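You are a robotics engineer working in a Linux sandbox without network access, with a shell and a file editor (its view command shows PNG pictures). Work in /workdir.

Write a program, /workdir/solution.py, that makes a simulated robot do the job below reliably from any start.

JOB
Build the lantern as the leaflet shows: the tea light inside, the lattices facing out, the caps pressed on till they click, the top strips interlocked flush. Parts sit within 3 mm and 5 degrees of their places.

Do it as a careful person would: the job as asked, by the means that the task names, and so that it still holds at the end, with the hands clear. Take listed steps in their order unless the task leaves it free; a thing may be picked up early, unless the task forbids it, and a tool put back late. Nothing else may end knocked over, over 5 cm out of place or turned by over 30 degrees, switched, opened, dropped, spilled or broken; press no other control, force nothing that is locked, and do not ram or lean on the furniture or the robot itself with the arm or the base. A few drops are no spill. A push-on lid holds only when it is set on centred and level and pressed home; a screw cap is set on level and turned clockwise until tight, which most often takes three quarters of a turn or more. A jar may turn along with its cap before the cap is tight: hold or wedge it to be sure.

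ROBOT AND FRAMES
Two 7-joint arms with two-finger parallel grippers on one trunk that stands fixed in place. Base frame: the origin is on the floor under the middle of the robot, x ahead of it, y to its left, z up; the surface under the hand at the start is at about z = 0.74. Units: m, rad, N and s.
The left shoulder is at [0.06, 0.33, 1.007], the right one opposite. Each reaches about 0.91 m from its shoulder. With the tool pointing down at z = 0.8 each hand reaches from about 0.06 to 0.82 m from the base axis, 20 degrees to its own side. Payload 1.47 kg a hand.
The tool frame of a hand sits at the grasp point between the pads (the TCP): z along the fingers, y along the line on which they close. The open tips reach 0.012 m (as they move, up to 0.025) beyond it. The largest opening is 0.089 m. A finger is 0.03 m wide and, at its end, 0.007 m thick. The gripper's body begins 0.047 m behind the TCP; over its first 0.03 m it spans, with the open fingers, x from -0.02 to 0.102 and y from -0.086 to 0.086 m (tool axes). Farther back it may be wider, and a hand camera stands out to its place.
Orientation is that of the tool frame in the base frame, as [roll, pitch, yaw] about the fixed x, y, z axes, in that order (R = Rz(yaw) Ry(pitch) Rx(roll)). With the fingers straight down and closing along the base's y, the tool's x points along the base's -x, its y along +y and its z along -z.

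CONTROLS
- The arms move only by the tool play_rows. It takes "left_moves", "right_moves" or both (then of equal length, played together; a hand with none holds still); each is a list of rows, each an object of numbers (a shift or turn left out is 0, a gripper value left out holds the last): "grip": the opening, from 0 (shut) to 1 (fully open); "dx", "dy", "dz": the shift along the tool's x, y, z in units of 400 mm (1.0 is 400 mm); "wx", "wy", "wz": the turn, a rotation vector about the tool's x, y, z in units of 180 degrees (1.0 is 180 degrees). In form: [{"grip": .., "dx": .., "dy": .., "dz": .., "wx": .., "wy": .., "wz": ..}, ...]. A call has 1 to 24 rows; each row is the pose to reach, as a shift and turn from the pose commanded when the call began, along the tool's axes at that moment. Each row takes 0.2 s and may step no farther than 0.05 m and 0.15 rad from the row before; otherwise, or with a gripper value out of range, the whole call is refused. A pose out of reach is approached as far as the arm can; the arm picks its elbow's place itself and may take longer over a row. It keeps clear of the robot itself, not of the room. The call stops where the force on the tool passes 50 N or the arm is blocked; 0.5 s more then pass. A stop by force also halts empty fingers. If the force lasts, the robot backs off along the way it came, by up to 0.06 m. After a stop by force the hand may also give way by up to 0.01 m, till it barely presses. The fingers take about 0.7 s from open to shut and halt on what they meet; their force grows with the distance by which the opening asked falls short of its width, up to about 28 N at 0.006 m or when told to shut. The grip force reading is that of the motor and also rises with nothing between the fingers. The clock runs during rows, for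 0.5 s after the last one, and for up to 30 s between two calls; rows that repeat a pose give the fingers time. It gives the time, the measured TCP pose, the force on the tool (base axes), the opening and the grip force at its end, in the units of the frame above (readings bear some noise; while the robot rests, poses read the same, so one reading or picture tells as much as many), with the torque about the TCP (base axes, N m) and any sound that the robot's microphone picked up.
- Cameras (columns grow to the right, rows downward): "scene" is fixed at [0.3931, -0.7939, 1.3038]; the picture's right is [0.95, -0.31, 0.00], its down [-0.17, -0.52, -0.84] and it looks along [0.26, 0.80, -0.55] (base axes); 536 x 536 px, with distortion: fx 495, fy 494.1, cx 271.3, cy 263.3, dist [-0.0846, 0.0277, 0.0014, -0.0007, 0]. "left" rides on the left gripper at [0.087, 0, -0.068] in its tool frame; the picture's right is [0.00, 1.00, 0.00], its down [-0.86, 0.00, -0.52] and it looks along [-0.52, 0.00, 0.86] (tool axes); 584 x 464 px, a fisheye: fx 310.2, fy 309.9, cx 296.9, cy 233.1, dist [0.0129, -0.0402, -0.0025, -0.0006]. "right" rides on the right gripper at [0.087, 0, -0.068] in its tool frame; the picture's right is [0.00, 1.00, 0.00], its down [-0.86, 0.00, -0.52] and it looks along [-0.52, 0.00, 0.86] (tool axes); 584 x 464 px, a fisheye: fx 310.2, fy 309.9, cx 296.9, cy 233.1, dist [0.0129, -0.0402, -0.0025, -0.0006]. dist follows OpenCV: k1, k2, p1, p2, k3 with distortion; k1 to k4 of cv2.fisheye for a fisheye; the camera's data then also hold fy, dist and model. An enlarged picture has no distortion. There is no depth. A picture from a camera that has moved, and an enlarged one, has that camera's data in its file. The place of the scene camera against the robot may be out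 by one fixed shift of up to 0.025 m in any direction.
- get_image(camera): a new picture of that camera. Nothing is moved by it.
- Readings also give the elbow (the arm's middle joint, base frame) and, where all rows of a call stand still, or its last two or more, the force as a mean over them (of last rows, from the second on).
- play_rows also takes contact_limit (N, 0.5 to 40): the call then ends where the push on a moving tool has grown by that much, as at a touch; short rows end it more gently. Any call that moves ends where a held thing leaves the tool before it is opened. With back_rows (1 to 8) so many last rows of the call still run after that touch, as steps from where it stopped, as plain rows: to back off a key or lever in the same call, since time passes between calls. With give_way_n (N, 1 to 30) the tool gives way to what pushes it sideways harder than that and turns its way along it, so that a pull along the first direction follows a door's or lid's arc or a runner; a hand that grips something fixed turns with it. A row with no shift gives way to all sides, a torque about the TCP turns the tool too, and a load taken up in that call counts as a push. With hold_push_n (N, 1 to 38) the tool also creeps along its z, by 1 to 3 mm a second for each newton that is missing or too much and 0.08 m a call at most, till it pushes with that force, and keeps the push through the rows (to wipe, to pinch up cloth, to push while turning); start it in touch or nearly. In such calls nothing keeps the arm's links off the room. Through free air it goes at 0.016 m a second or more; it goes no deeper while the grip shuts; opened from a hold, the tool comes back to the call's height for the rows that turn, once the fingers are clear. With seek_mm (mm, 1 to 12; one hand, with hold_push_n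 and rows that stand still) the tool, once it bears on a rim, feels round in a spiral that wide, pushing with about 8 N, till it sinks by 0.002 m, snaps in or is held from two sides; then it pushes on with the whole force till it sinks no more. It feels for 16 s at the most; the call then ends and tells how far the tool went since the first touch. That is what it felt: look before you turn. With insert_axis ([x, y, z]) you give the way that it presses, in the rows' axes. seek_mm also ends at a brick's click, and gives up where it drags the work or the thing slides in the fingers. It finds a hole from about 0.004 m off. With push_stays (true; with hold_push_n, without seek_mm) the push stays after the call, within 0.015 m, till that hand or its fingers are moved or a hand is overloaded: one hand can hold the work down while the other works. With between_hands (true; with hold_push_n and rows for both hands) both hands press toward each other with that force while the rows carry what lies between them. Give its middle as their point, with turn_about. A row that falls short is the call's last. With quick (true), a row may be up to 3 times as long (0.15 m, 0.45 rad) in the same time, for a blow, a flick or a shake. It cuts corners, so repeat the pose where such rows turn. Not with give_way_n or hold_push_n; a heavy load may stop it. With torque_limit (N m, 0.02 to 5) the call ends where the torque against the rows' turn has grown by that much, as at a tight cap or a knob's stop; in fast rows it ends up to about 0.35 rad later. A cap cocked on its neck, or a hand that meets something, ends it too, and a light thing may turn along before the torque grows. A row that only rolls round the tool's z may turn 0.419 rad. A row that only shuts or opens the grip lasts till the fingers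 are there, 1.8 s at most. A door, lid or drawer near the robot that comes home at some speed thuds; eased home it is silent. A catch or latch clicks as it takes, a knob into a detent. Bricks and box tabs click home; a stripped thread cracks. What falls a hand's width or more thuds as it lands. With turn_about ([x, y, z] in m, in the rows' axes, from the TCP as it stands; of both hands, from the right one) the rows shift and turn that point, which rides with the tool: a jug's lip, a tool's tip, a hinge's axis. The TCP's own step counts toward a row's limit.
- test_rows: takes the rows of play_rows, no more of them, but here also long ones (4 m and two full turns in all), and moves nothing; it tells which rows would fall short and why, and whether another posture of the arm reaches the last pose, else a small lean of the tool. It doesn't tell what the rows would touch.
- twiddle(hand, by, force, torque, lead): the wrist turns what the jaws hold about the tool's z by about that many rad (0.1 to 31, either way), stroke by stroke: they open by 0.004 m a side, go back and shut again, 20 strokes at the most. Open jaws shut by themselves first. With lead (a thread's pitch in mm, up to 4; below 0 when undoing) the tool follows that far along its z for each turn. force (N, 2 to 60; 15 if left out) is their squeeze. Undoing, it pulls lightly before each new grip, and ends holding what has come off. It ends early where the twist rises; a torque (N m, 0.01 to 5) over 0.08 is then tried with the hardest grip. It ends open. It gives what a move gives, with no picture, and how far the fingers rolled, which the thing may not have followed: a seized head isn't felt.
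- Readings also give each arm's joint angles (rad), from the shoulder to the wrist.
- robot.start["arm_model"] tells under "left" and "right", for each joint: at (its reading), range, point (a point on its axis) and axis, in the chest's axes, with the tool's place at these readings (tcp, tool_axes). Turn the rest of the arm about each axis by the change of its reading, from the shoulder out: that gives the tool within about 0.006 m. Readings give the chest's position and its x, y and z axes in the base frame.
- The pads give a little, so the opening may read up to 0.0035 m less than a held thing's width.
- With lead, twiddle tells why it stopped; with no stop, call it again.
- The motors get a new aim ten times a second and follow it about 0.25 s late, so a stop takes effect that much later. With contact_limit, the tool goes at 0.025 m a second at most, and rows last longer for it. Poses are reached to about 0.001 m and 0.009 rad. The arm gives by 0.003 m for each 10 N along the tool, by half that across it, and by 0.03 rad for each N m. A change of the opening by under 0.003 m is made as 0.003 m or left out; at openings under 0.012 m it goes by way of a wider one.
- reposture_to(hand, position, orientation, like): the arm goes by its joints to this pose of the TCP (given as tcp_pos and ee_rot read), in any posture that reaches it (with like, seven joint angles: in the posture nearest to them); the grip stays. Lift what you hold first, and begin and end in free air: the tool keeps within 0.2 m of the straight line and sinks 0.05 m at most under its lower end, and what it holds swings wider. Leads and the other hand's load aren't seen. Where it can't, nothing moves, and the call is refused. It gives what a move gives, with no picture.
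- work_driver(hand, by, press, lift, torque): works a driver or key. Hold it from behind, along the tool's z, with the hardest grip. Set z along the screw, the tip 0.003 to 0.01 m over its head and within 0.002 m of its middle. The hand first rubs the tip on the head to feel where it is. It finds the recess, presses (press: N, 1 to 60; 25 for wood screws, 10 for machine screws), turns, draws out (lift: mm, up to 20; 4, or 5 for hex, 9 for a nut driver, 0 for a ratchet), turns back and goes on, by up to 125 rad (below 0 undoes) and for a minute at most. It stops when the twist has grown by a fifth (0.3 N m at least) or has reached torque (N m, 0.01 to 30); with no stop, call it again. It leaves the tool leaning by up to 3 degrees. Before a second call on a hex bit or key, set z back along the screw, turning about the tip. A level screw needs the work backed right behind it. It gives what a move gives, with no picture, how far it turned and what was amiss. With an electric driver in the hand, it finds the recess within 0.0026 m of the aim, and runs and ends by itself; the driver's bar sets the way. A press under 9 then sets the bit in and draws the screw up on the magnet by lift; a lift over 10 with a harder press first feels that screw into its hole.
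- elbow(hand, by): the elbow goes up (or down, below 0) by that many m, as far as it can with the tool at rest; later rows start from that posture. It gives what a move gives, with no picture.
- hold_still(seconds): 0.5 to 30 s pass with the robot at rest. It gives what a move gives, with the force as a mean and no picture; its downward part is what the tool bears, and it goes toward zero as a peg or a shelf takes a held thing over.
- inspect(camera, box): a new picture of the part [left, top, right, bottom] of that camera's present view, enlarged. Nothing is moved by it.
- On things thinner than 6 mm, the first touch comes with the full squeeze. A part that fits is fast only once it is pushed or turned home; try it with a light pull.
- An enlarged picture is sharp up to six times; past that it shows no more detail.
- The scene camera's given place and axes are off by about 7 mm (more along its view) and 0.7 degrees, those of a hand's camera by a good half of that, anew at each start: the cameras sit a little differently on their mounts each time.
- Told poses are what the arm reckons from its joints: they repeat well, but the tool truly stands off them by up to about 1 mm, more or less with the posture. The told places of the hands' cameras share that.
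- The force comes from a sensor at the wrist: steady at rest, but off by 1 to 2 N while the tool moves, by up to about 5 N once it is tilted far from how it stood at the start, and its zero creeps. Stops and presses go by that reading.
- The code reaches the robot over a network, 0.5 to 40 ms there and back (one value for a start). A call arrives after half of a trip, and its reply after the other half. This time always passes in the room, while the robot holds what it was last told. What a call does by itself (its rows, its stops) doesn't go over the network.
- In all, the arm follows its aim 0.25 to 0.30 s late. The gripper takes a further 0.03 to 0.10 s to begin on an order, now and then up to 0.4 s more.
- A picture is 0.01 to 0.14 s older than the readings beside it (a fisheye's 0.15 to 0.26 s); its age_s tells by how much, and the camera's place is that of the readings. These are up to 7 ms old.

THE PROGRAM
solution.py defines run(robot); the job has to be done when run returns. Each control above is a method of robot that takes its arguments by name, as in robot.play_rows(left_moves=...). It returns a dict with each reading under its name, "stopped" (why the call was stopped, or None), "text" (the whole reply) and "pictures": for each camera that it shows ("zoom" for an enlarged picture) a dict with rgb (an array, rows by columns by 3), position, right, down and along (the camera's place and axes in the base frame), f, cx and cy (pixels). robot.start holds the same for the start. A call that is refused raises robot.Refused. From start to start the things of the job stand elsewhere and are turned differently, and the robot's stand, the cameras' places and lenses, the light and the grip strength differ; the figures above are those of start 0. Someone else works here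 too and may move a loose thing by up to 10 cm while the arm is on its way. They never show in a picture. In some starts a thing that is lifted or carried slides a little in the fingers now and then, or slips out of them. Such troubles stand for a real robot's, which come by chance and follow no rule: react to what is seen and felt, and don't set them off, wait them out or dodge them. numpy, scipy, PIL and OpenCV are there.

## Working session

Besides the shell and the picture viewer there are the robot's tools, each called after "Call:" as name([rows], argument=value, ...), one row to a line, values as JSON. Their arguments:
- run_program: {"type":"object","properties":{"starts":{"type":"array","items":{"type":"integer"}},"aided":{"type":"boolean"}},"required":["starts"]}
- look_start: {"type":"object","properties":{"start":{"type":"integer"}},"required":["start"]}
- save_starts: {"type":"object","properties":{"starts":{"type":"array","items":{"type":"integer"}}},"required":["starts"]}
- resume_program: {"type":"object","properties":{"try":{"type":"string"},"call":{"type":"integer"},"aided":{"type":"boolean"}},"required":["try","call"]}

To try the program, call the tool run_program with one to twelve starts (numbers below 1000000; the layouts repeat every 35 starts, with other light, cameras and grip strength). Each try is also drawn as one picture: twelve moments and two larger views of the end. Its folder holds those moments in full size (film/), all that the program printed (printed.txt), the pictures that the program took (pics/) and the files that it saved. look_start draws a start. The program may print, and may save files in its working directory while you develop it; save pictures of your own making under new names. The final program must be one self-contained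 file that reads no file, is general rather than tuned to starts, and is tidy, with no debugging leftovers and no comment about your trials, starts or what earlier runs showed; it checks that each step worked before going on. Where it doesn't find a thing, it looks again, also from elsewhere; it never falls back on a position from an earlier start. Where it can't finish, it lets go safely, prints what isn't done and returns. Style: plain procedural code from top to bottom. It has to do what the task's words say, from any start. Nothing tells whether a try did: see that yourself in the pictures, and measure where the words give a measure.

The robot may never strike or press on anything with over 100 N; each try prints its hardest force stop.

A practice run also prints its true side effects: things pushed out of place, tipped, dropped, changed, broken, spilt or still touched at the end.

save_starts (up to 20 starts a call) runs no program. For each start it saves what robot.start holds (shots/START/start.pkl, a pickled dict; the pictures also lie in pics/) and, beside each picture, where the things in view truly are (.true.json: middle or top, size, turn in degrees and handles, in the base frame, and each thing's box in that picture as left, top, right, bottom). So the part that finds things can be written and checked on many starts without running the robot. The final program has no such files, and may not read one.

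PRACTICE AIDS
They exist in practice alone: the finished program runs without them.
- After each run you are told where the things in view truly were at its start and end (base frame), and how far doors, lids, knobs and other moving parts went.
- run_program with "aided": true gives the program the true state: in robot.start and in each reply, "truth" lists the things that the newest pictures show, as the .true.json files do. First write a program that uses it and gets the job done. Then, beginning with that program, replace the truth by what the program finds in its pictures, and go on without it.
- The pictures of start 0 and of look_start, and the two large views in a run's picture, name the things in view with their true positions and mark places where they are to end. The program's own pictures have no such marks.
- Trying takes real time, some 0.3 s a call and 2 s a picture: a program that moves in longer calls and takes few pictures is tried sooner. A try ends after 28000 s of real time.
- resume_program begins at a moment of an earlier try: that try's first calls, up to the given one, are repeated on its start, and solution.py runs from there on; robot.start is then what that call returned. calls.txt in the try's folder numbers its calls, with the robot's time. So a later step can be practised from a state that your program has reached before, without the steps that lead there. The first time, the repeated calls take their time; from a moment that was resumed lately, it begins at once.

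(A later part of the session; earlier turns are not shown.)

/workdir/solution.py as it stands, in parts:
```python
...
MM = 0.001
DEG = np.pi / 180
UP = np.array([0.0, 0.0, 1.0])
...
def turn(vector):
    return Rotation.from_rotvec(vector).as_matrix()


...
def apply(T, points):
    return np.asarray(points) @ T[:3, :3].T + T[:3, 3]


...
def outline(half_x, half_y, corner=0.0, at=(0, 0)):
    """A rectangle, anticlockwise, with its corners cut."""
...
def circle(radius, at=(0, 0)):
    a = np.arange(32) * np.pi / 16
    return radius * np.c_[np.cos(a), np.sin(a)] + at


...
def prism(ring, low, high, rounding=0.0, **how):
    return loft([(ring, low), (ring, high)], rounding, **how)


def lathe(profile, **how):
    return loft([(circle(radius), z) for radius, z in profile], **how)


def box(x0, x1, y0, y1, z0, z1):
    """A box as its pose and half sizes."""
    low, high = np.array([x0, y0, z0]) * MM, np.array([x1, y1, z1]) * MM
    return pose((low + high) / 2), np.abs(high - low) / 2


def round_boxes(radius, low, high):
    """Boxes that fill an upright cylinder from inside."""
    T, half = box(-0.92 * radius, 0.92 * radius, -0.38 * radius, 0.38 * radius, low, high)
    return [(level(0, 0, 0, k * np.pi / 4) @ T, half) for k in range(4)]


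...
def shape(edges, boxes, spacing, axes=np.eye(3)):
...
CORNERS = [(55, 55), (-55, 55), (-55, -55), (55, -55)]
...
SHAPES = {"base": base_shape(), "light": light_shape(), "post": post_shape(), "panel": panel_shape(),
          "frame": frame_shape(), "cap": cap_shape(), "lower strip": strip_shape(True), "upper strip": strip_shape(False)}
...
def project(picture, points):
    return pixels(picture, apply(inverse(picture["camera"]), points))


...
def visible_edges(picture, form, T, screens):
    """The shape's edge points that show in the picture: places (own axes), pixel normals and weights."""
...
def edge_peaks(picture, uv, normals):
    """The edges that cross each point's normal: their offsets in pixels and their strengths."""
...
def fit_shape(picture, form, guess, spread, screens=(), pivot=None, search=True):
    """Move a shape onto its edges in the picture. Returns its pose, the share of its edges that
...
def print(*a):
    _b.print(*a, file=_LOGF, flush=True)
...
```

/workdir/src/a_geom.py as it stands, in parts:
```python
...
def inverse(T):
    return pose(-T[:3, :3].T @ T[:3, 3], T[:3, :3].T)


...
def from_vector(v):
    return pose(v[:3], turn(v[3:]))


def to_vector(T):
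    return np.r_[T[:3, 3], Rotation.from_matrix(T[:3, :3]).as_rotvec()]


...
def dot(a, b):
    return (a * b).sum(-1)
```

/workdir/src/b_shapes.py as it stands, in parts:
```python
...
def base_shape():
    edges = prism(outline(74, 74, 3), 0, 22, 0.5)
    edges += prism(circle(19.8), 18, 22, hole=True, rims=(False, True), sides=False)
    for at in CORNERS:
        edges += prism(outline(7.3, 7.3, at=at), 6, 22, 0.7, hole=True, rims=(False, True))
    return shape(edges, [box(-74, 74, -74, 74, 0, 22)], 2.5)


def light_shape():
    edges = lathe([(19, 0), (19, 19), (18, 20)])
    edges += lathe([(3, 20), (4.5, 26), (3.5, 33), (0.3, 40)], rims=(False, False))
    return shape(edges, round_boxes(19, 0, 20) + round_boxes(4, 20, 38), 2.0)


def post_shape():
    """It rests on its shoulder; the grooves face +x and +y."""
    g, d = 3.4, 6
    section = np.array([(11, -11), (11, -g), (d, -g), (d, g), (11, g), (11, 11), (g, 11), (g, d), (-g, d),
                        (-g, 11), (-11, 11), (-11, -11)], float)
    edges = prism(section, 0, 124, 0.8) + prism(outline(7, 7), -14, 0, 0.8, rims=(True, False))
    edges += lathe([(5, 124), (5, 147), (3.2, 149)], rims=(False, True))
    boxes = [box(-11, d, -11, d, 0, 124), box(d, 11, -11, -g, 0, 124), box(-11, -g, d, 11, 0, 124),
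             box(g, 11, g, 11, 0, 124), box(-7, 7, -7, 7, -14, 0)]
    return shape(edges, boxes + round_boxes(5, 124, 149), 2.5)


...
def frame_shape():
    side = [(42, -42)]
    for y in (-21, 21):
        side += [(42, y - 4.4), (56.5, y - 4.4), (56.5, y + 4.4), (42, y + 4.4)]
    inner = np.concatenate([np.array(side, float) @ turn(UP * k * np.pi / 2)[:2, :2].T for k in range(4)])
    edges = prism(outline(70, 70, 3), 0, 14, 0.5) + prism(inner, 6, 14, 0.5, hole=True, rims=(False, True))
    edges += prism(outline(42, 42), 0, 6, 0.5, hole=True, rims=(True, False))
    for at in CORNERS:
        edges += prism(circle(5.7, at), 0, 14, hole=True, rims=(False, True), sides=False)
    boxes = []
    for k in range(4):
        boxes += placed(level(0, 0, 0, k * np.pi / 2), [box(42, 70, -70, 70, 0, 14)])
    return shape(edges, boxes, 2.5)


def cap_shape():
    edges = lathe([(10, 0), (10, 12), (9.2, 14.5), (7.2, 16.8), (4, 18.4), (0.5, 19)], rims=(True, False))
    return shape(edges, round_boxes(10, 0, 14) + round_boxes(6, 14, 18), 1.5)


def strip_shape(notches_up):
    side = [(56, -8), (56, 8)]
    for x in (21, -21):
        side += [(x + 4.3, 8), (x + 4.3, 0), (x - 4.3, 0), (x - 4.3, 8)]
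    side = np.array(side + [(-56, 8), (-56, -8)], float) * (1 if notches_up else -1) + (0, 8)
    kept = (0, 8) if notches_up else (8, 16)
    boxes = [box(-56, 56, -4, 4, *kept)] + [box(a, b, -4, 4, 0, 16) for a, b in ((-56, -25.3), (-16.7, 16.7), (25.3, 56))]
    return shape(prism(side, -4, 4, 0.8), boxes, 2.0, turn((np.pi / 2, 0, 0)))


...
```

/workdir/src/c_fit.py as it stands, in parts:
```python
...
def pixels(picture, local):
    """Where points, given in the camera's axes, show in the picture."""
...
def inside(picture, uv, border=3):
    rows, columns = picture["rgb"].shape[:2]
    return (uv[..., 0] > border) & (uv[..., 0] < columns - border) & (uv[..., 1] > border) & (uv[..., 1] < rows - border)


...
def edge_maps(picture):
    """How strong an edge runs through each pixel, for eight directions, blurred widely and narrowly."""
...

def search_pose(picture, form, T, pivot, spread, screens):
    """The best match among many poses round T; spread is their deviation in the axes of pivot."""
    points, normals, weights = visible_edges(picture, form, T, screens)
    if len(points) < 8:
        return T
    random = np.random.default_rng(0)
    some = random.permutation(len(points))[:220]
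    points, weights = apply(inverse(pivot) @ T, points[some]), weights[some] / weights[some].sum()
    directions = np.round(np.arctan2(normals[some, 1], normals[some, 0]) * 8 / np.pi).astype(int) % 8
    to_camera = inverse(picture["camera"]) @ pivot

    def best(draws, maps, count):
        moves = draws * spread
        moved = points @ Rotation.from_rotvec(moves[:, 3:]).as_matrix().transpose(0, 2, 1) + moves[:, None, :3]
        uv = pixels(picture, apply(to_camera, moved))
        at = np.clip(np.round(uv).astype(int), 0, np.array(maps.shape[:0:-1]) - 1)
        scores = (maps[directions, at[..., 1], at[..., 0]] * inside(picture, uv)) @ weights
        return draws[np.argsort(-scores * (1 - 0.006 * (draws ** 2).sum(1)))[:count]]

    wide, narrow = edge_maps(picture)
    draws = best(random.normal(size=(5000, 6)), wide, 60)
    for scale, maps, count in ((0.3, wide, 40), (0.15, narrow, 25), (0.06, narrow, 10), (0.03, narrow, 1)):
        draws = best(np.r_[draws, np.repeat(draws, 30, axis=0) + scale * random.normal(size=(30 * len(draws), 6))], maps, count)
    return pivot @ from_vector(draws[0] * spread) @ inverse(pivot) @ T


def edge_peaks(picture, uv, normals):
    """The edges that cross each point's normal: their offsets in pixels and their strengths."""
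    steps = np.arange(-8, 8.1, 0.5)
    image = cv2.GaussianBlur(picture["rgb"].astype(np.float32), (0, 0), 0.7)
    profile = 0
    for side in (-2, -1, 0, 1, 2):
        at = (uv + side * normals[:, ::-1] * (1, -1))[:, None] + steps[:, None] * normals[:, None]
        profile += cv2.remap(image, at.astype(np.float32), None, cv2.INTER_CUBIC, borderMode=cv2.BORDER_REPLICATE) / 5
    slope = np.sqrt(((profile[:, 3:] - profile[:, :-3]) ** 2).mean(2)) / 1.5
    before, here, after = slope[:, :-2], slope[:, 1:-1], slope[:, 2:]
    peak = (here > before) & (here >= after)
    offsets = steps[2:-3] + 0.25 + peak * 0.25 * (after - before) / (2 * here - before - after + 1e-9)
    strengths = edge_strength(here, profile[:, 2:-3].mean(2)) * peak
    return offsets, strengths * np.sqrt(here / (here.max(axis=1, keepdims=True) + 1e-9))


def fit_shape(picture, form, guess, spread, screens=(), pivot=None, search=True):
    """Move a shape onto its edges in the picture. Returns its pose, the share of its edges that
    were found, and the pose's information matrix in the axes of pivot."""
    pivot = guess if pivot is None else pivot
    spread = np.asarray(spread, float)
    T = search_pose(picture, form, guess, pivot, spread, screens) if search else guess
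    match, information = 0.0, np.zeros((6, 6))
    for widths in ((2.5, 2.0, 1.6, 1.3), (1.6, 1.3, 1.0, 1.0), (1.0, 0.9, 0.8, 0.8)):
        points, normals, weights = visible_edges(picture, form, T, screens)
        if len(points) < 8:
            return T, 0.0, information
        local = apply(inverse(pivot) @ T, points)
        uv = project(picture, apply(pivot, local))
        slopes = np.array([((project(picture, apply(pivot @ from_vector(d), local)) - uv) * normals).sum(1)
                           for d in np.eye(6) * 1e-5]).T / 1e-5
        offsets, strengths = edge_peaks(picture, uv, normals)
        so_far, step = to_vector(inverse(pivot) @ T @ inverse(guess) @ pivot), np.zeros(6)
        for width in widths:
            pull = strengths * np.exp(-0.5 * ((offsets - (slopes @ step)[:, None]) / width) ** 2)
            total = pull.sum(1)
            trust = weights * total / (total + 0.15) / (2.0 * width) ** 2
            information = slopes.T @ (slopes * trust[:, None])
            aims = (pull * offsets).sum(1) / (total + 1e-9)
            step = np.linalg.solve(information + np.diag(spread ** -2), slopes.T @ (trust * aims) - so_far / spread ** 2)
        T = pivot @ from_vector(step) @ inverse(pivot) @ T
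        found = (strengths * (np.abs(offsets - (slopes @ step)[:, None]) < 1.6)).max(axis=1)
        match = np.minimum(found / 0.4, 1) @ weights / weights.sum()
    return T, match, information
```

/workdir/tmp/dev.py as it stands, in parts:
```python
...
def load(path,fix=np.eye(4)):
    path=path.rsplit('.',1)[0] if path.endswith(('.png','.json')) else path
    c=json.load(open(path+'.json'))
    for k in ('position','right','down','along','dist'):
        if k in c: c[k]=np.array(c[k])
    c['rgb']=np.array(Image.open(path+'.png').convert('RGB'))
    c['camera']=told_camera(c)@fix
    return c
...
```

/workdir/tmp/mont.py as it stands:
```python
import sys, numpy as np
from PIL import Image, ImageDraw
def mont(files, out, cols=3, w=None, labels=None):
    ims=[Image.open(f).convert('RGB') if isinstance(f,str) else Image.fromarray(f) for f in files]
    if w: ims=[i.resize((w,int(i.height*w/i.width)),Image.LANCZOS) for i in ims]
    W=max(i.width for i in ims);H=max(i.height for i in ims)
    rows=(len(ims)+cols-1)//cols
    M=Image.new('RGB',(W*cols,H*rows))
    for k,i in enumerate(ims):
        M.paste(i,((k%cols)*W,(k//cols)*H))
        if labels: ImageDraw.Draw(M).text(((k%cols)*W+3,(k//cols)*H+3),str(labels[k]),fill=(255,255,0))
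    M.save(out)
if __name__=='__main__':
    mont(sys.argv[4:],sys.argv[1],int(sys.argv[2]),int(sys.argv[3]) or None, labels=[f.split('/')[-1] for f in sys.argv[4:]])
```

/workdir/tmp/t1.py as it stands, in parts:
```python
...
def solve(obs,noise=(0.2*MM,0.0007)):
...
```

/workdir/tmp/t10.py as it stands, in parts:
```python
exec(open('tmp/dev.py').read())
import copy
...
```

View /workdir/runs/012_start3/film.png

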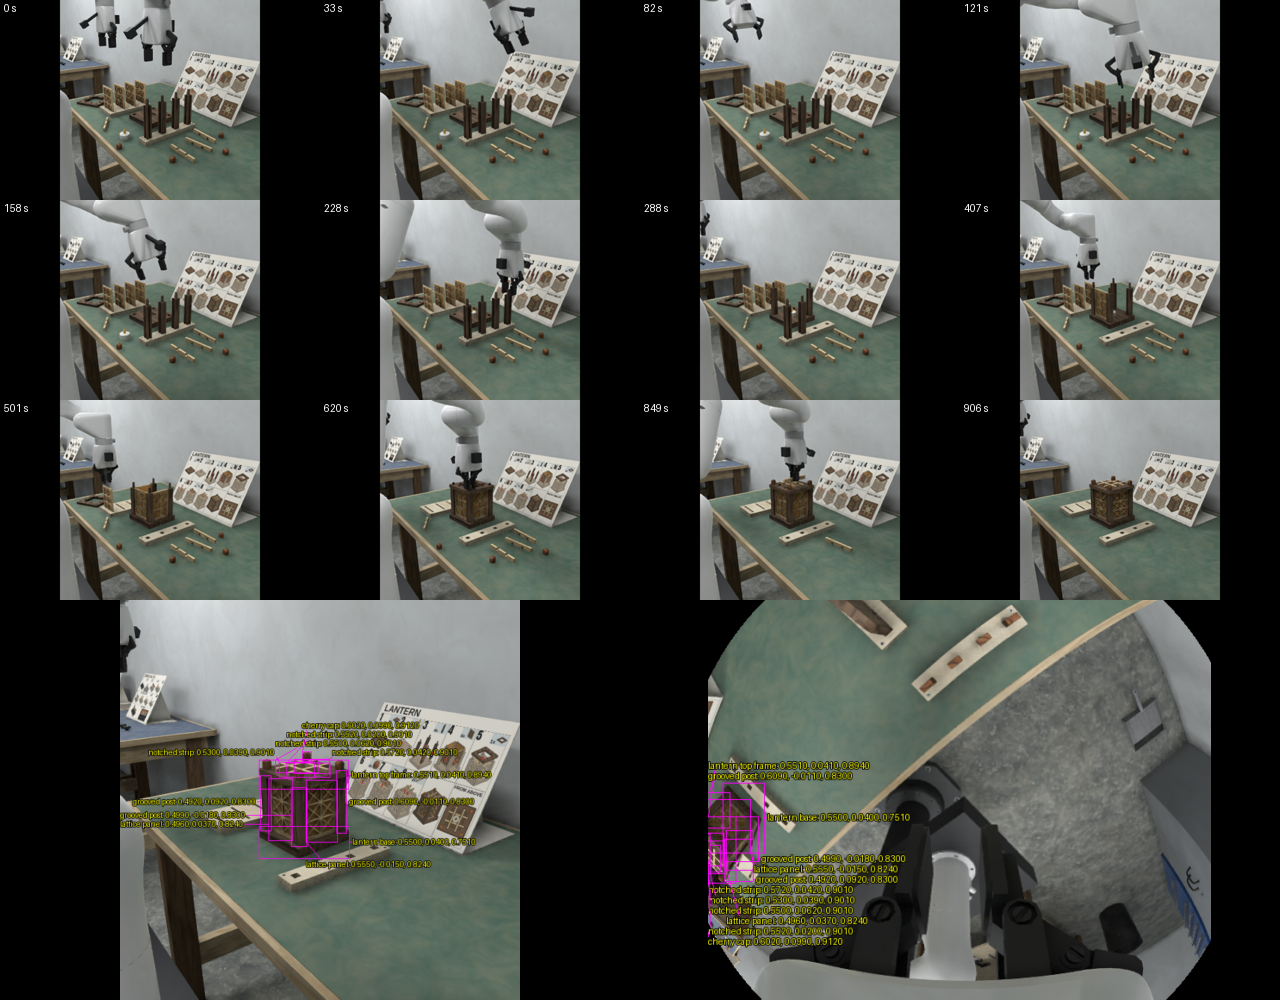

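```bash
cd /workdir; awk '/^(panel|frame|cap|lower|upper)/{printf "\n%s: ",$0} /^    #/{printf "%s%s%s ",$1,substr($2,1,2),substr($(NF>0?3:3),3)}' runs/012_start3/trace.txt | tail -13 | cut -c1-260; ls runs/012_start3/ov_* | wc -l
```

```text
panel left 0 3: #43pa0.93 #44pa0.99 #45la0.94 #45pa0.96 #46la0.96 #46pa0.95 #47la0.95 #47pa0.97 #48la0.95 #48pa0.94 #49la0.95 #49pa0.99 #50la0.97 #50pa0.98 #51la0.95 #51pa0.96 #52la0.96 #52pa0.98 #53la0.95 
panel left 0 2: #54pa0.95 #55pa0.95 #56la0.91 #56pa0.95 #57la0.91 #57pa0.99 #58la0.92 #58pa0.94 #59la0.91 #59pa0.95 #60la0.90 #60pa0.97 #61la0.92 #61pa0.94 #62la0.90 
panel left 0 0: #63pa0.92 #64pa0.89 #65la0.94 #65pa0.93 #66la0.94 #66pa0.96 #67la0.91 #67pa0.97 #68la0.94 #68pa0.96 #69la0.93 #69pa0.95 #70la0.91 #70pa0.95 #71la0.92 #71pa0.94 #72la0.93 #72pa0.94 #73la0.87 
panel left 0 1: #74pa0.88 #75pa0.91 #76la0.90 #76pa0.94 #77la0.91 #77pa0.94 #78la0.91 #78pa0.97 #79la0.91 #79pa0.92 #80la0.91 #80pa0.98 #81la0.90 #81pa0.96 #82la0.90 #82pa0.95 #83la0.91 #83pa0.99 #84la0.87 
frame left 0 0: #85fr0.99 #86fr1.00 #87la0.90 #87fr0.97 #88la0.91 #88fr0.97 #89la0.94 
cap right 0 0: #90ca0.81 #91ca0.87 #92la0.94 #92ca1.00 #93la0.89 #93ca1.00 #94la0.90 #94ca1.00 #95la0.90 #95ca1.00 #96la0.91 
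cap right 0 3: #97ca0.79 #98ca0.88 #99la0.88 #99ca1.00 #100la0.86 #100ca1.00 #101la0.87 #101ca1.00 #102la0.88 
cap right 0 1: #103ca0.79 #104ca0.87 #105la0.94 #105ca1.00 #106la0.93 #106ca1.00 #107la0.89 
cap left 0 2: #108ca0.77 #109ca0.78 #110la0.91 #110ca1.00 #111la0.90 #111ca1.00 #112la0.89 
lower strip right 0 3: #113lorip #114lorip #115la0.81 #115lorip #116la0.81 #116lorip #117la0.82 #117lorip #118la0.80 #118lorip #119la0.81 
lower strip left 0 1: #120lorip #121lorip #122la0.80 #122lorip #123la0.81 #123lorip #124la0.83 #124lorip #125la0.78 #125lorip #126la0.83 
upper strip right 0 0: #127uprip #128uprip #129la0.83 #129uprip #130la0.84 #130uprip #131la0.83 #131uprip #132la0.83 #132uprip #133la0.86 
upper strip right 0 2: #134uprip #135uprip #136la0.80 #136uprip #137la0.82 #137uprip #138la0.80 #138uprip #139la0.81 #139uprip #140la0.84 
140
```

```bash
cd /workdir; python3 tmp/mont.py tmp/m.png 4 490 runs/012_start3/ov_{064,065,069,088,090,091,095,120,122,123,132,140}.jpg; grep -A14 '^lower strip left' runs/012_start3/trace.txt | cut -c1-100; grep -A30 '^panel left 0 0' runs/012_start3/trace.txt | grep 'panel m' | cut -c1-100
```

```text
lower strip left 0 1
    #120 lower strip m=0.94 [-0.33  0.14 -0.14 -0.01  0.11 -0.03]
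  width 0.0081 force [-0.3, -0.9, 0.9] 27.6
    #121 lower strip m=0.75 [-1.3   0.7   0.21 -0.02 -1.34 -0.  ]
  lifted None [-0.1, -1.0, 0.6]
    #122 lantern m=0.80 [-0.76  2.51  1.02 -0.23 -0.13  0.16]
    #122 lower strip m=0.80 [-0.06  0.09  0.75 -0.09 -1.94 -0.16]
  align [ -2.98   1.03  -0.02   7.79 -42.11  -1.24]
    #123 lantern m=0.81 [ 0.46  0.56  1.27 -0.23 -0.17  0.04]
    #123 lower strip m=0.81 [ 3.1   0.19  1.58 -0.03  0.37 -0.12]
  align [-4.61  0.32  1.59  7.36 10.35  6.26]
    #124 lantern m=0.83 [-0.64 -0.34  0.85 -0.21 -0.08 -0.05]
    #124 lower strip m=0.93 [-0.33 -0.08  2.04 -0.05  2.32  0.19]
  align [-0.37 -0.32  0.89 -2.76 40.29 -0.52]
    #125 lantern m=0.78 [-0.01 -0.36  0.88 -0.14 -0.12 -0.07]
    #63 panel m=0.92 [-0.8  -0.48 -0.17  0.04 -0.02  0.09]
    #64 panel m=0.89 [ 0.49  0.89 -0.65  0.16  0.62 -0.06]
    #65 panel m=0.93 [ 1.37 -0.07 -0.68 -0.12 -1.3   0.15]
    #66 panel m=0.96 [ 0.28  0.07 -0.44  0.04 -0.01 -0.08]
    #67 panel m=0.97 [ 0.07 -0.04 -0.2  -0.   -0.05 -0.03]
    #68 panel m=0.96 [ 0.08  0.05 -0.08 -0.03  0.03  0.01]
    #69 panel m=0.95 [-0.52 -0.02 -0.64 -0.03 -1.13 -0.05]
    #70 panel m=0.95 [ 0.48 -0.02  0.02  0.04  0.88  0.04]
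    #71 panel m=0.94 [ 0.01 -0.04 -0.08  0.01 -0.2   0.01]
    #72 panel m=0.94 [ 0.06 -0.03  0.03  0.01  0.3   0.04]
```

View /workdir/tmp/m.png

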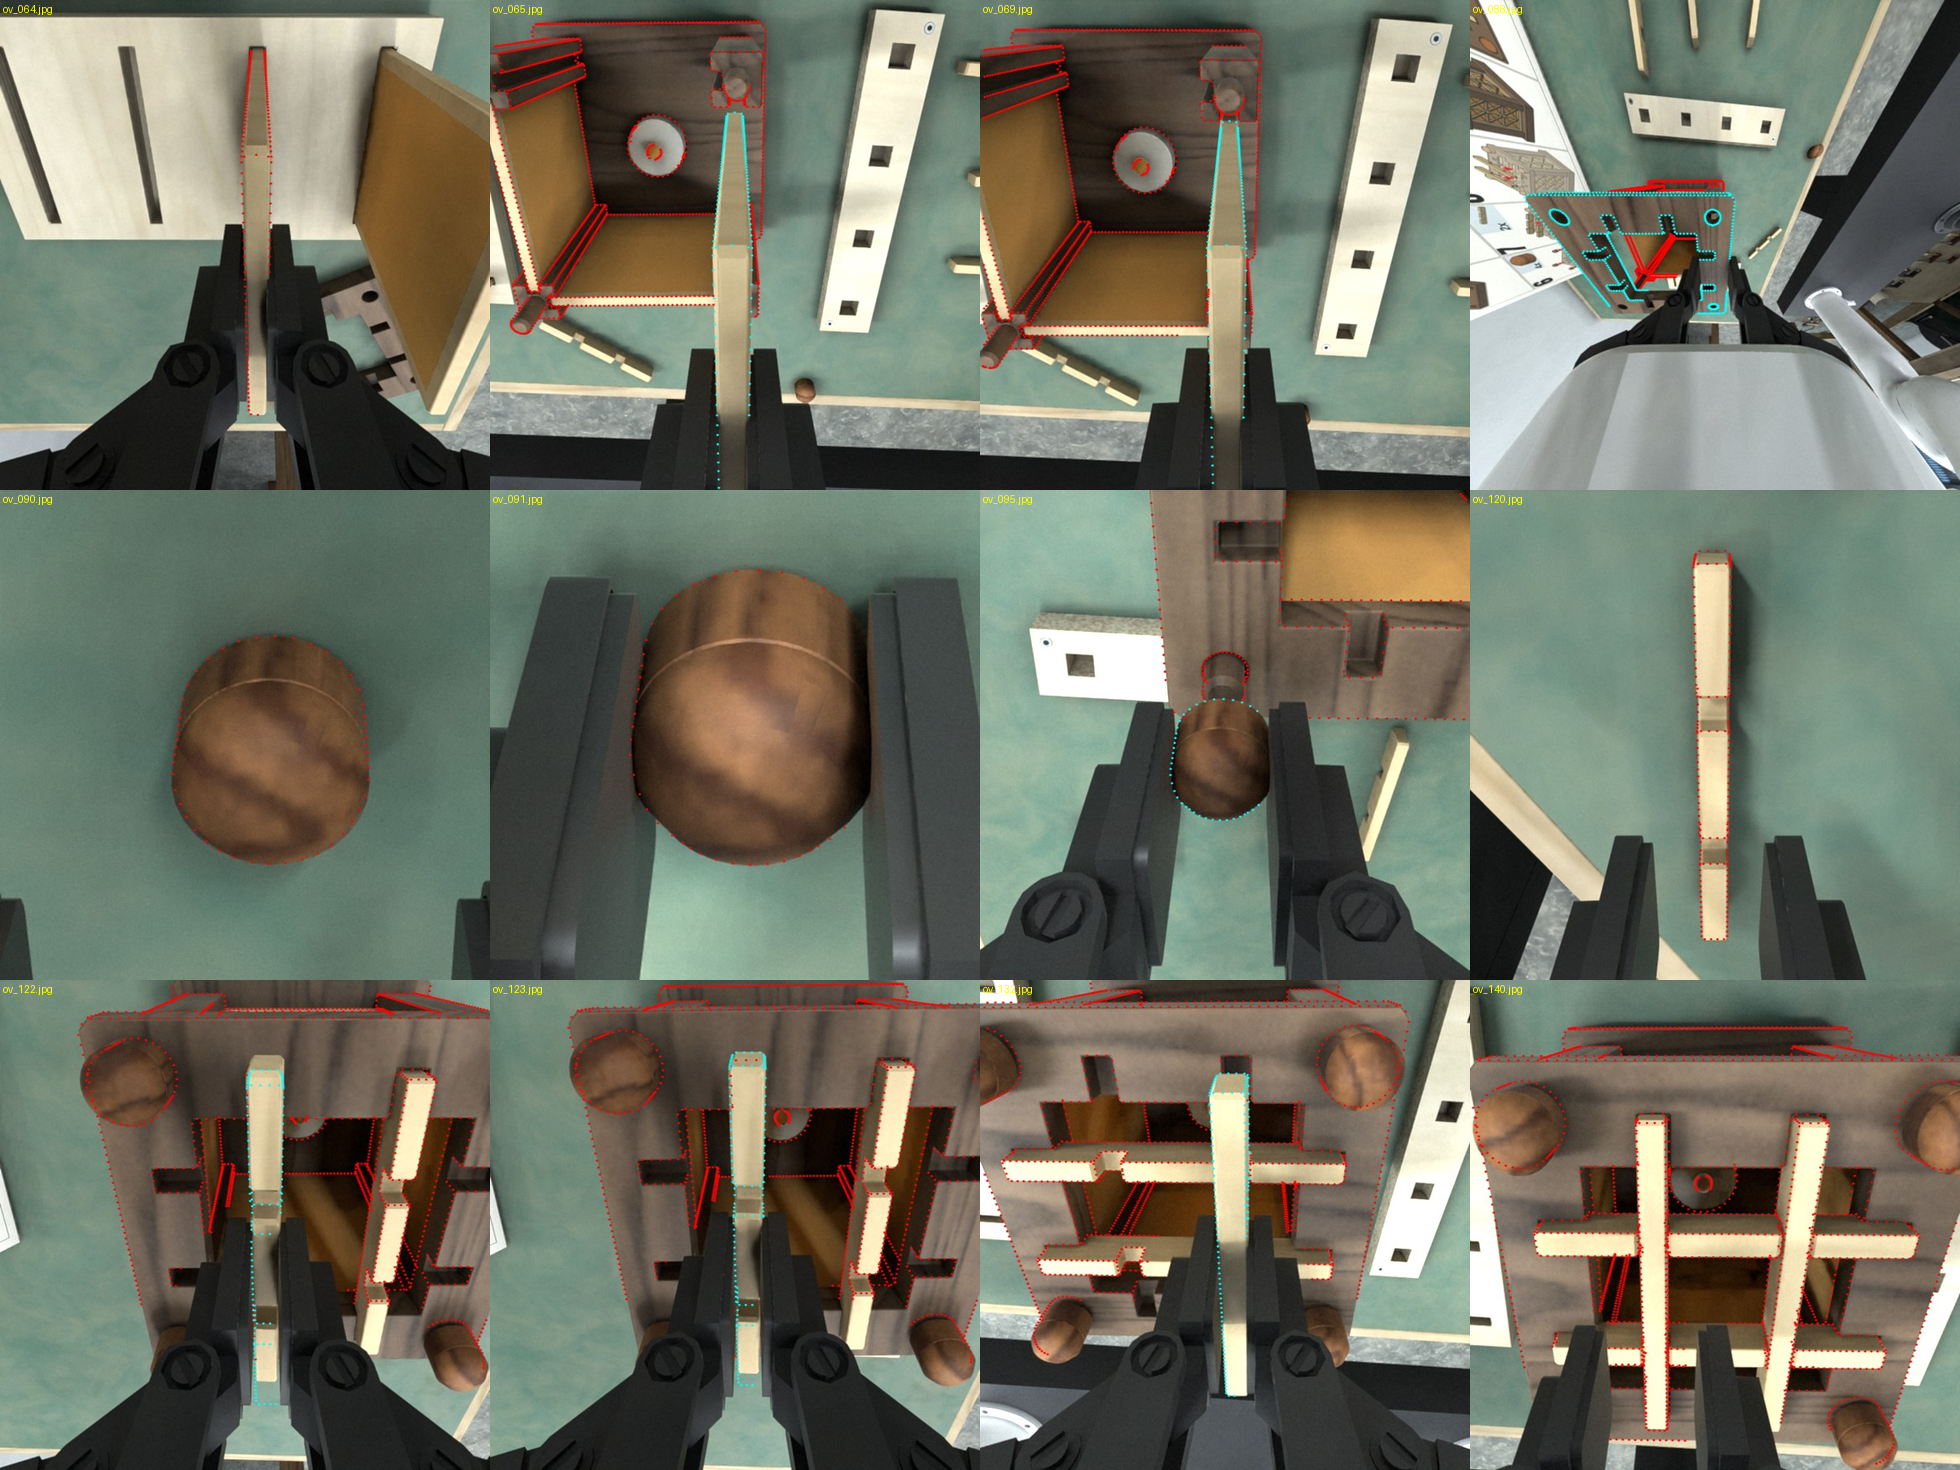

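```bash
cd /workdir; ls -la --time-style=full-iso runs/012_start3/{solution.py,ov_001.jpg,ov_140.jpg,film.png} | cut -c30-; cat > tmp/metro.py <<'E'
exec(open('tmp/dev.py').read())
def load_fits(run):
    F,P=pickle.load(open(f'runs/{run}/fits.pkl','rb'))
    for p in P.values(): p['rgb']=cv2.imdecode(p['png'],1)
    return F,P
def sharp(pic,form,T,screens):
    pts,n,w=visible_edges(pic,form,T,screens)
    o,s=edge_peaks(pic,project(pic,apply(T,pts)),n)
    return ((s*np.exp(-0.5*(o/1.0)**2)).max(1)*w).sum()/w.sum()
def post(L=125,pr=5,g=3.5,d=6,r=0.8,pl=25,ch=1.8):
    section = np.array([(11, -11), (11, -g), (d, -g), (d, g), (11, g), (11, 11), (g, 11), (g, d), (-g, d),(-g, 11), (-11, 11), (-11, -11)], float)
    edges = prism(section, 0, L, r)
    edges += lathe([(pr, L), (pr, L+pl-ch), (pr-ch, L+pl)], rims=(False, True))
    boxes = [box(-11, d, -11, d, 0, L), box(d, 11, -11, -g, 0, L), box(-11, -g, d, 11, 0, L),box(g, 11, g, 11, 0, L)]
    return shape(edges, boxes + round_boxes(pr, L, L+pl), 2.5)
def frame(H=70,c=3,o=42,sw=4.4,se=56.5,hr=5.7,r=0.5,ri=0.5,sp=21):
    side = [(o, -o)]
    for y in (-sp, sp): side += [(o, y - sw), (se, y - sw), (se, y + sw), (o, y + sw)]
    inner = np.concatenate([np.array(side, float) @ turn(UP * k * np.pi / 2)[:2, :2].T for k in range(4)])
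    edges = prism(outline(H,H,c), 0, 14, r) + prism(inner, 6, 14, ri, hole=True, rims=(False, True))
    edges += prism(outline(o,o), 0, 6, ri, hole=True, rims=(True, False))
    for at in CORNERS: edges += prism(circle(hr, at), 0, 14, hole=True, rims=(False, True), sides=False)
    return shape(edges,SHAPES['frame']['boxes'],2.5)
def strip(up,L=56,t=4,nw=4.3,r=0.8,h=8):
    side = [(L, -h), (L, h)]
    for x in (21, -21): side += [(x + nw, h), (x + nw, 0), (x - nw, 0), (x - nw, h)]
    side = np.array(side + [(-L, h), (-L, -h)], float) * (1 if up else -1) + (0, h)
    return shape(prism(side, -t, t, r), SHAPES['lower strip' if up else 'upper strip']['boxes'], 2.0, turn((np.pi / 2, 0, 0)))
def cap(R=10,h=12,H=19,p=2.0):
    a=np.linspace(0,1,7)[1:]*np.pi/2*0.97
    return shape(lathe([(R,0),(R,h)]+[(R*np.cos(x)**(2/p),h+(H-h)*np.sin(x)**(2/p)) for x in a],rims=(True,False)),SHAPES['cap']['boxes'],1.5)
def light(R=19,h=20,c=1,fr=4.5,fz=26,f0=3):
    e=lathe([(R, 0), (R, h-c), (R-c, h)])+lathe([(f0, h), (fr, fz), (fr*.78, 33), (0.5, 40)], rims=(False, False))
    return shape(e,SHAPES['light']['boxes'],2.0)
def base(H=74,c=3,m=7.3,rr=19.8,r=.5,rm=.7):
    edges = prism(outline(H,H,c), 0, 22, r)+prism(circle(rr), 16, 22, hole=True, rims=(False, True), sides=False)
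    for at in CORNERS: edges += prism(outline(m,m, at=at), 6, 22, rm, hole=True, rims=(False, True))
    return shape(edges, SHAPES['base']['boxes'], 2.5)
def scan(name,make,cases,ranges):
    best={}
    for key,vals in ranges.items():
        sc=[]
        for v in vals:
            tot=0
            for f,pic in cases:
                form=make(f,**{**best,key:v})
                T,m,_=fit_shape(pic,form,f['T'],np.array([1.5,1.5,1.5,.2,.2,.5])*([MM]*3+[DEG]*3),f['screens'],search=False)
                tot+=sharp(pic,form,T,f['screens'])
            sc.append(tot/len(cases))
        best[key]=vals[int(np.argmax(sc))]
        print(name,key,vals,np.round(np.array(sc)*1000).astype(int),'->',best[key],flush=True)
if sys.argv[0].endswith('metro.py'):
    F,P=load_fits('012_start3')
    def cases(ns,kinds): return [(f,P[f['n']]) for f in F if f['n'] in ns and f['kind'] in kinds]
    if sys.argv[1]=='a':
      scan('post',lambda f,**k:post(**k),cases((16,17,23,24,29,30,36,37),('post',)),dict(L=[123,124,125,126,127],pr=[4.8,5,5.2,5.4],r=[0,.5,1,1.5,2],g=[3.2,3.4,3.6,3.8],d=[5.5,6,6.5],pl=[23,24,25,26],ch=[1,1.5,2,2.5]))
      scan('frame',lambda f,**k:frame(**k),cases((85,86,87,88),('frame',)),dict(H=[69.6,70,70.4],c=[1.5,2,3,4],o=[41.5,42,42.5],sw=[4.1,4.3,4.5,4.7],se=[56.2,56.5,56.8,57.1],hr=[5.3,5.5,5.7,5.9],r=[0,.5,1,1.5],ri=[0,.5,1]))
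      scan('cap',lambda f,**k:cap(**k),cases((90,91,97,98,103,104,108,109),('cap',)),dict(h=[11,12,13,14,15],p=[1.6,2,2.4],H=[18.5,19,19.5]))
    else:
      scan('strip',lambda f,**k:strip(f['kind'][0]=='l',**k),cases((113,120,127,134),('lower strip','upper strip'))+[c for c in cases((5,6,7,8),('lower strip','upper strip')) if c[0]['match']==max(d[0]['match'] for d in cases((c[0]['n'],),('lower strip','upper strip')))],dict(L=[55.6,56,56.4],t=[3.8,4,4.2],r=[0,.5,1,1.5],nw=[4.1,4.3,4.5,4.8,5.1],h=[7.8,8,8.2]))
      scan('light',lambda f,**k:light(**k),cases((9,10),('light',)),dict(h=[16,17,18,19,20,21,22],c=[0.5,1,1.5,2],fr=[4,4.5,5,5.5],fz=[24,26,28,30]))
      scan('base',lambda f,**k:base(**k),cases((11,12,13,18,19),('lantern',)),dict(c=[1.5,2,3,4],m=[7.1,7.3,7.5,7.7,7.9],r=[0,.5,1,1.5],rm=[0,.7,1.4],rr=[19.5,19.8,20.1,20.4]))
E
(python3 tmp/metro.py a > tmp/a.txt 2>&1 &  python3 tmp/metro.py b > tmp/b.txt 2>&1; wait); cat tmp/a.txt tmp/b.txt
```

```text
075 1970-01-01 00:00:00.000000000 +0000 runs/012_start3/film.png
738 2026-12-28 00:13:02.863956343 +0000 runs/012_start3/ov_001.jpg
222 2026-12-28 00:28:14.658610878 +0000 runs/012_start3/ov_140.jpg
524 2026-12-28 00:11:51.439744086 +0000 runs/012_start3/solution.py
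post L [123, 124, 125, 126, 127] [723 733 752 682 633] -> 125
post pr [4.8, 5, 5.2, 5.4] [712 752 706 667] -> 5
post r [0, 0.5, 1, 1.5, 2] [727 757 741 742 733] -> 0.5
post g [3.2, 3.4, 3.6, 3.8] [743 749 760 762] -> 3.8
post d [5.5, 6, 6.5] [758 762 762] -> 6.5
post pl [23, 24, 25, 26] [735 731 762 731] -> 25
post ch [1, 1.5, 2, 2.5] [732 739 770 762] -> 2
frame H [69.6, 70, 70.4] [766 761 724] -> 69.6
frame c [1.5, 2, 3, 4] [759 761 766 761] -> 3
frame o [41.5, 42, 42.5] [713 766 754] -> 42
frame sw [4.1, 4.3, 4.5, 4.7] [755 764 764 754] -> 4.5
frame se [56.2, 56.5, 56.8, 57.1] [764 764 756 747] -> 56.2
frame hr [5.3, 5.5, 5.7, 5.9] [758 763 764 759] -> 5.7
frame r [0, 0.5, 1, 1.5] [759 764 761 752] -> 0.5
frame ri [0, 0.5, 1] [748 764 767] -> 1
cap h [11, 12, 13, 14, 15] [597 587 543 456 439] -> 11
cap p [1.6, 2, 2.4] [474 597 583] -> 2
cap H [18.5, 19, 19.5] [528 597 634] -> 19.5
strip L [55.6, 56, 56.4] [725 760 786] -> 56.4
strip t [3.8, 4, 4.2] [778 786 589] -> 4
strip r [0, 0.5, 1, 1.5] [671 738 793 742] -> 1
strip nw [4.1, 4.3, 4.5, 4.8, 5.1] [798 793 784 782 798] -> 4.1
strip h [7.8, 8, 8.2] [794 798 768] -> 8
light h [16, 17, 18, 19, 20, 21, 22] [650 644 632 696 650 523 474] -> 19
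light c [0.5, 1, 1.5, 2] [689 696 707 619] -> 1.5
light fr [4, 4.5, 5, 5.5] [671 707 670 650] -> 4.5
light fz [24, 26, 28, 30] [698 707 699 679] -> 26
base c [1.5, 2, 3, 4] [692 696 701 695] -> 3
base m [7.1, 7.3, 7.5, 7.7, 7.9] [676 701 703 684 654] -> 7.5
base r [0, 0.5, 1, 1.5] [692 703 713 723] -> 1.5
base rm [0, 0.7, 1.4] [721 723 707] -> 0.7
base rr [19.5, 19.8, 20.1, 20.4] [702 723 737 721] -> 20.1
```

```bash
cd /workdir; python3 - <<'E'
s=open('src/b_shapes.py').read()
def rep(a,b):
    global s
    assert a in s,a
    s=s.replace(a,b)
rep('prism(outline(74, 74, 3), 0, 22, 0.5)','prism(outline(74, 74, 3), 0, 22, 1.0)')
rep('prism(circle(19.8), 18, 22,','prism(circle(20), 16, 22,')
rep('outline(7.3, 7.3, at=at)','outline(7.4, 7.4, at=at)')
rep('lathe([(19, 0), (19, 19), (18, 20)])','lathe([(19, 0), (19, 17.5), (17.5, 19)])')
rep('lathe([(3, 20), (4.5, 26), (3.5, 33), (0.3, 40)]','lathe([(3, 19), (4.5, 26), (3.5, 33), (0.5, 40)]')
rep('round_boxes(19, 0, 20) + round_boxes(4, 20, 38)','round_boxes(19, 0, 19) + round_boxes(4, 19, 38)')
rep('g, d = 3.4, 6','g, d = 3.7, 6')
rep('prism(section, 0, 124, 0.8) + prism(outline(7, 7), -14, 0, 0.8','prism(section, 0, 125, 0.6) + prism(outline(7, 7), -13, 0, 0.8')
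rep('lathe([(5, 124), (5, 147), (3.2, 149)]','lathe([(5, 125), (5, 148), (3, 150)]')
rep('''    boxes = [box(-11, d, -11, d, 0, 124), box(d, 11, -11, -g, 0, 124), box(-11, -g, d, 11, 0, 124),
             box(g, 11, g, 11, 0, 124), box(-7, 7, -7, 7, -14, 0)]
    return shape(edges, boxes + round_boxes(5, 124, 149), 2.5)''','''    boxes = [box(-11, d, -11, d, 0, 125), box(d, 11, -11, -g, 0, 125), box(-11, -g, d, 11, 0, 125),
             box(g, 11, g, 11, 0, 125), box(-7, 7, -7, 7, -13, 0)]
    return shape(edges, boxes + round_boxes(5, 125, 150), 2.5)''')
rep('prism(outline(70, 70, 3), 0, 14, 0.5) + prism(inner, 6, 14, 0.5,','prism(outline(70, 70, 3), 0, 14, 0.8) + prism(inner, 6, 14, 0.8,')
rep('prism(outline(42, 42), 0, 6, 0.5,','prism(outline(42, 42), 0, 6, 0.8,')
rep('lathe([(10, 0), (10, 12), (9.2, 14.5), (7.2, 16.8), (4, 18.4), (0.5, 19)]','lathe([(10, 0), (10, 11.5), (9.6, 13.6), (8.6, 15.5), (7, 17), (5, 18.2), (2.6, 18.9), (0.3, 19.2)]')
rep('prism(side, -4, 4, 0.8), boxes, 2.0','prism(side, -4, 4, 1.0), boxes, 2.0')
open('src/b_shapes.py','w').write(s)

s=open('src/c_fit.py').read()
a=s.index('def search_pose(')
s=s[:a]+'''def edge_slopes(picture, points, normals, pivot):
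    """By how many pixels each edge point moves along its normal for a unit shift or turn in the axes of pivot."""
    local = apply(inverse(pivot), points)
    uv = project(picture, points)
    return np.array([dot(project(picture, apply(pivot @ from_vector(d), local)) - uv, normals) for d in np.eye(6) * 1e-5]).T / 1e-5


def telling(slopes, weights, spread):
    """Weights (their sum is 1) that give the few edges which alone fix some direction their due."""
    scaled = slopes * spread * np.sqrt(weights)[:, None] / 8
    leverage = dot(scaled @ np.linalg.inv(scaled.T @ scaled + np.eye(6)), scaled)
    return (weights / weights.sum() + leverage / leverage.sum()) / 2


def search_pose(picture, form, T, pivot, spread, screens):
    """The best match among many poses round T; spread is their deviation in the axes of pivot."""
    points, normals, weights = visible_edges(picture, form, T, screens)
    if len(points) < 8:
        return T
    weights = telling(edge_slopes(picture, apply(T, points), normals, pivot), weights, spread)
    some, counts = np.unique(np.searchsorted(np.cumsum(weights), (np.arange(260) + 0.5) / 260), return_counts=True)
    points = apply(inverse(pivot) @ T, points[some])
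    directions = np.round(np.arctan2(normals[some, 1], normals[some, 0]) * 8 / np.pi).astype(int) % 8
    to_camera = inverse(picture["camera"]) @ pivot

    def best(draws, maps, count):
        moves = draws * spread
        moved = points @ Rotation.from_rotvec(moves[:, 3:]).as_matrix().transpose(0, 2, 1) + moves[:, None, :3]
        uv = pixels(picture, apply(to_camera, moved))
        at = np.clip(np.round(uv).astype(int), 0, np.array(maps.shape[:0:-1]) - 1)
        scores = (maps[directions, at[..., 1], at[..., 0]] * inside(picture, uv)) @ counts
        return draws[np.argsort(-scores * (1 - 0.005 * dot(draws, draws)))[:count]]

    random = np.random.default_rng(0)
    wide, narrow = edge_maps(picture)
    draws = best(random.normal(size=(5000, 6)) * random.uniform(0.3, 1.3, (5000, 1)), wide, 60)
    for scale, maps, count in ((0.3, wide, 40), (0.15, narrow, 25), (0.06, narrow, 10), (0.03, narrow, 1)):
        draws = best(np.r_[draws, np.repeat(draws, 30, axis=0) + scale * random.normal(size=(30 * len(draws), 6))], maps, count)
    return pivot @ from_vector(draws[0] * spread) @ inverse(pivot) @ T


'''+s[s.index('def edge_peaks('):s.index('def fit_shape(')]+'''def edges_found(picture, points, normals):
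    """For each edge point, how surely the picture shows an edge there (0 to 1)."""
    offsets, strengths = edge_peaks(picture, project(picture, points), normals)
    return np.minimum((strengths * (abs(offsets) < 1.6)).max(axis=1) / 0.4, 1)


def fit_shape(picture, form, guess, spread, screens=(), pivot=None, search=True):
    """Move a shape onto its edges in the picture. Returns its pose and the share of its edges that were found.
    spread: how far off the guess may be, in mm and degrees, in its own axes or those of pivot."""
    pivot = guess if pivot is None else pivot
    spread = np.array(spread) * ([MM] * 3 + [DEG] * 3)
    T = search_pose(picture, form, guess, pivot, spread, screens) if search else guess
    for widths in ((2.5, 2.0, 1.6, 1.3), (1.6, 1.3, 1.0, 1.0), (1.0, 0.9, 0.8, 0.8)):
        points, normals, weights = visible_edges(picture, form, T, screens)
        if len(points) < 8:
            return T, 0.0
        slopes = edge_slopes(picture, apply(T, points), normals, pivot)
        offsets, strengths = edge_peaks(picture, project(picture, apply(T, points)), normals)
        so_far, step = to_vector(inverse(pivot) @ T @ inverse(guess) @ pivot), np.zeros(6)
        for width in widths:
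            pull = strengths * np.exp(-0.5 * ((offsets - (slopes @ step)[:, None]) / width) ** 2)
            total = pull.sum(1)
            trust = weights * total / (total + 0.15) / (2.0 * width) ** 2
            aims = (pull * offsets).sum(1) / (total + 1e-9)
            step = np.linalg.solve(slopes.T @ (slopes * trust[:, None]) + np.diag(spread ** -2),
                                   slopes.T @ (trust * aims) - so_far / spread ** 2)
        T = pivot @ from_vector(step) @ inverse(pivot) @ T
    return T, edges_found(picture, apply(T, points), normals) @ telling(slopes, weights, spread)
'''
open('src/c_fit.py','w').write(s)
E
cat > tmp/t11.py <<'E'
exec(open('tmp/metro.py').read())
F,P=load_fits('012_start3')
# re-fit held parts starting from the nominal in-hand pose of the first held picture
for ns,kind in (((121,122,123,124,125),'lower strip'),((114,115,116,117,118),'lower strip'),((128,129,130,131,132),'upper strip'),((64,65,66,67,68,69,70,71,72),'panel'),((75,76,77,78,79,80,81,82,83),'panel'),((17,18,19,20,21),'post'),((91,92,93,94,95),'cap')):
    f0=[f for f in F if f['n']==ns[0] and f['kind']==kind][0]; grip=inverse(P[ns[0]]['tool'])@f0['guess']
    print(kind)
    for n in ns:
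        f=[f for f in F if f['n']==n and f['kind']==kind][0]; pic=P[n]; g=pic['tool']@grip
        t=time.time(); T,m=fit_shape(pic,SHAPES[kind],g,(2,1,2,.4,1.5,.4),f['screens'],f['pivot'])
        print('  ',n,round(m,2),to_vector(inverse(f['pivot'])@T@inverse(g)@f['pivot'])/([MM]*3+[DEG]*3),round(time.time()-t,2))
E
python3 tmp/t11.py
```

```text
lower strip
   121 0.9 [ 2.29  0.65  3.54 -0.17  0.13  0.1 ] 0.22
   122 0.97 [ 1.7   0.7   4.49 -0.17 -0.34  0.06] 0.13
   123 0.9 [ 1.57  0.88  4.45 -0.09 -0.34 -0.08] 0.14
   124 0.93 [ 1.53  0.89  4.43 -0.06 -0.51 -0.05] 0.13
   125 0.94 [ 1.65  0.64  4.43 -0.1  -0.37  0.01] 0.12
lower strip
   114 0.89 [-1.39  1.2   1.99  0.71 -0.49 -0.19] 0.15
   115 0.93 [-1.94  0.98  2.32 -0.16 -0.84 -0.12] 0.16
   116 0.88 [-1.9   1.01  2.28 -0.09 -0.79 -0.13] 0.16
   117 0.89 [-1.92  0.98  2.26 -0.09 -0.82 -0.13] 0.14
   118 0.9 [-1.75  1.06  2.29 -0.02 -0.71 -0.11] 0.15
upper strip
   128 0.99 [-0.41  0.93 -2.42 -0.53 -0.83 -0.1 ] 0.12
   129 0.92 [-0.17  0.88 -2.25 -0.64 -0.66 -0.07] 0.13
   130 0.93 [-0.33  0.89 -2.35 -0.65 -0.77 -0.07] 0.15
   131 0.9 [-0.28  0.99 -2.45 -0.6  -0.75 -0.06] 0.15
   132 0.91 [-0.32  0.94 -2.29 -0.65 -0.84 -0.05] 0.15
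panel
   64 0.92 [ 1.76  0.94 -0.62  0.13 -0.43 -0.12] 0.15
   65 0.93 [ 2.    0.84 -1.65  0.03 -0.73  0.06] 0.14
   66 0.94 [ 2.09  0.88 -1.57  0.07 -0.65  0.01] 0.14
   67 0.94 [ 2.06  0.82 -1.52  0.07 -0.66  0.02] 0.12
   68 0.95 [ 2.12  0.87 -1.54  0.04 -0.62  0.03] 0.14
   69 0.93 [ 1.69  0.86 -2.35 -0.03 -1.81 -0.04] 0.15
   70 0.94 [ 2.17  0.84 -1.36  0.03 -0.17 -0.  ] 0.18
   71 0.9 [ 1.63  0.83 -2.37 -0.07 -1.91 -0.  ] 0.14
   72 0.92 [ 2.19  0.81 -1.28  0.04 -0.06  0.01] 0.17
panel
   75 0.93 [-0.53  0.9   1.91  0.16 -1.07 -0.02] 0.15
   76 0.93 [ 0.81  0.69 -0.41  0.04 -0.72  0.09] 0.14
   77 0.93 [ 0.61  0.79 -0.    0.03 -0.71  0.07] 0.16
   78 0.96 [ 0.8   0.79  0.07  0.03 -0.61  0.07] 0.16
   79 0.93 [ 0.87  0.87 -0.2   0.02 -0.66  0.02] 0.16
   80 0.95 [ 0.95  0.63  0.11  0.1  -0.25  0.09] 0.16
   81 0.95 [ 0.53  0.79 -0.46  0.04 -1.36  0.06] 0.15
   82 0.94 [ 1.    0.81  0.27 -0.01 -0.17  0.08] 0.14
   83 0.97 [ 0.99  0.75  0.12  0.01 -0.23  0.11] 0.18
post
   17 0.97 [-1.83  0.89 -1.23  0.83  0.43 -0.12] 0.17
   18 0.92 [-1.68  0.9  -1.46  0.51  0.49  0.02] 0.15
   19 0.91 [-1.54  0.93 -1.07  0.52  0.41 -0.01] 0.15
   20 0.73 [-1.05  1.08  1.3   0.56 -0.28  0.01] 0.15
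   21 0.77 [-0.93  1.08  1.52  0.59 -0.24  0.03] 0.14
cap
   91 0.9 [ 2.76  1.09 -1.92  0.08  0.51  0.  ] 0.1
   92 0.97 [ 2.28  1.04 -1.37 -0.03  0.17  0.  ] 0.11
   93 1.0 [ 2.34  1.07 -1.46 -0.03  0.17  0.  ] 0.12
   94 1.0 [ 2.33  1.07 -1.48 -0.04  0.15  0.  ] 0.12
   95 1.0 [ 2.34  1.09 -1.44 -0.04  0.16  0.  ] 0.12
```

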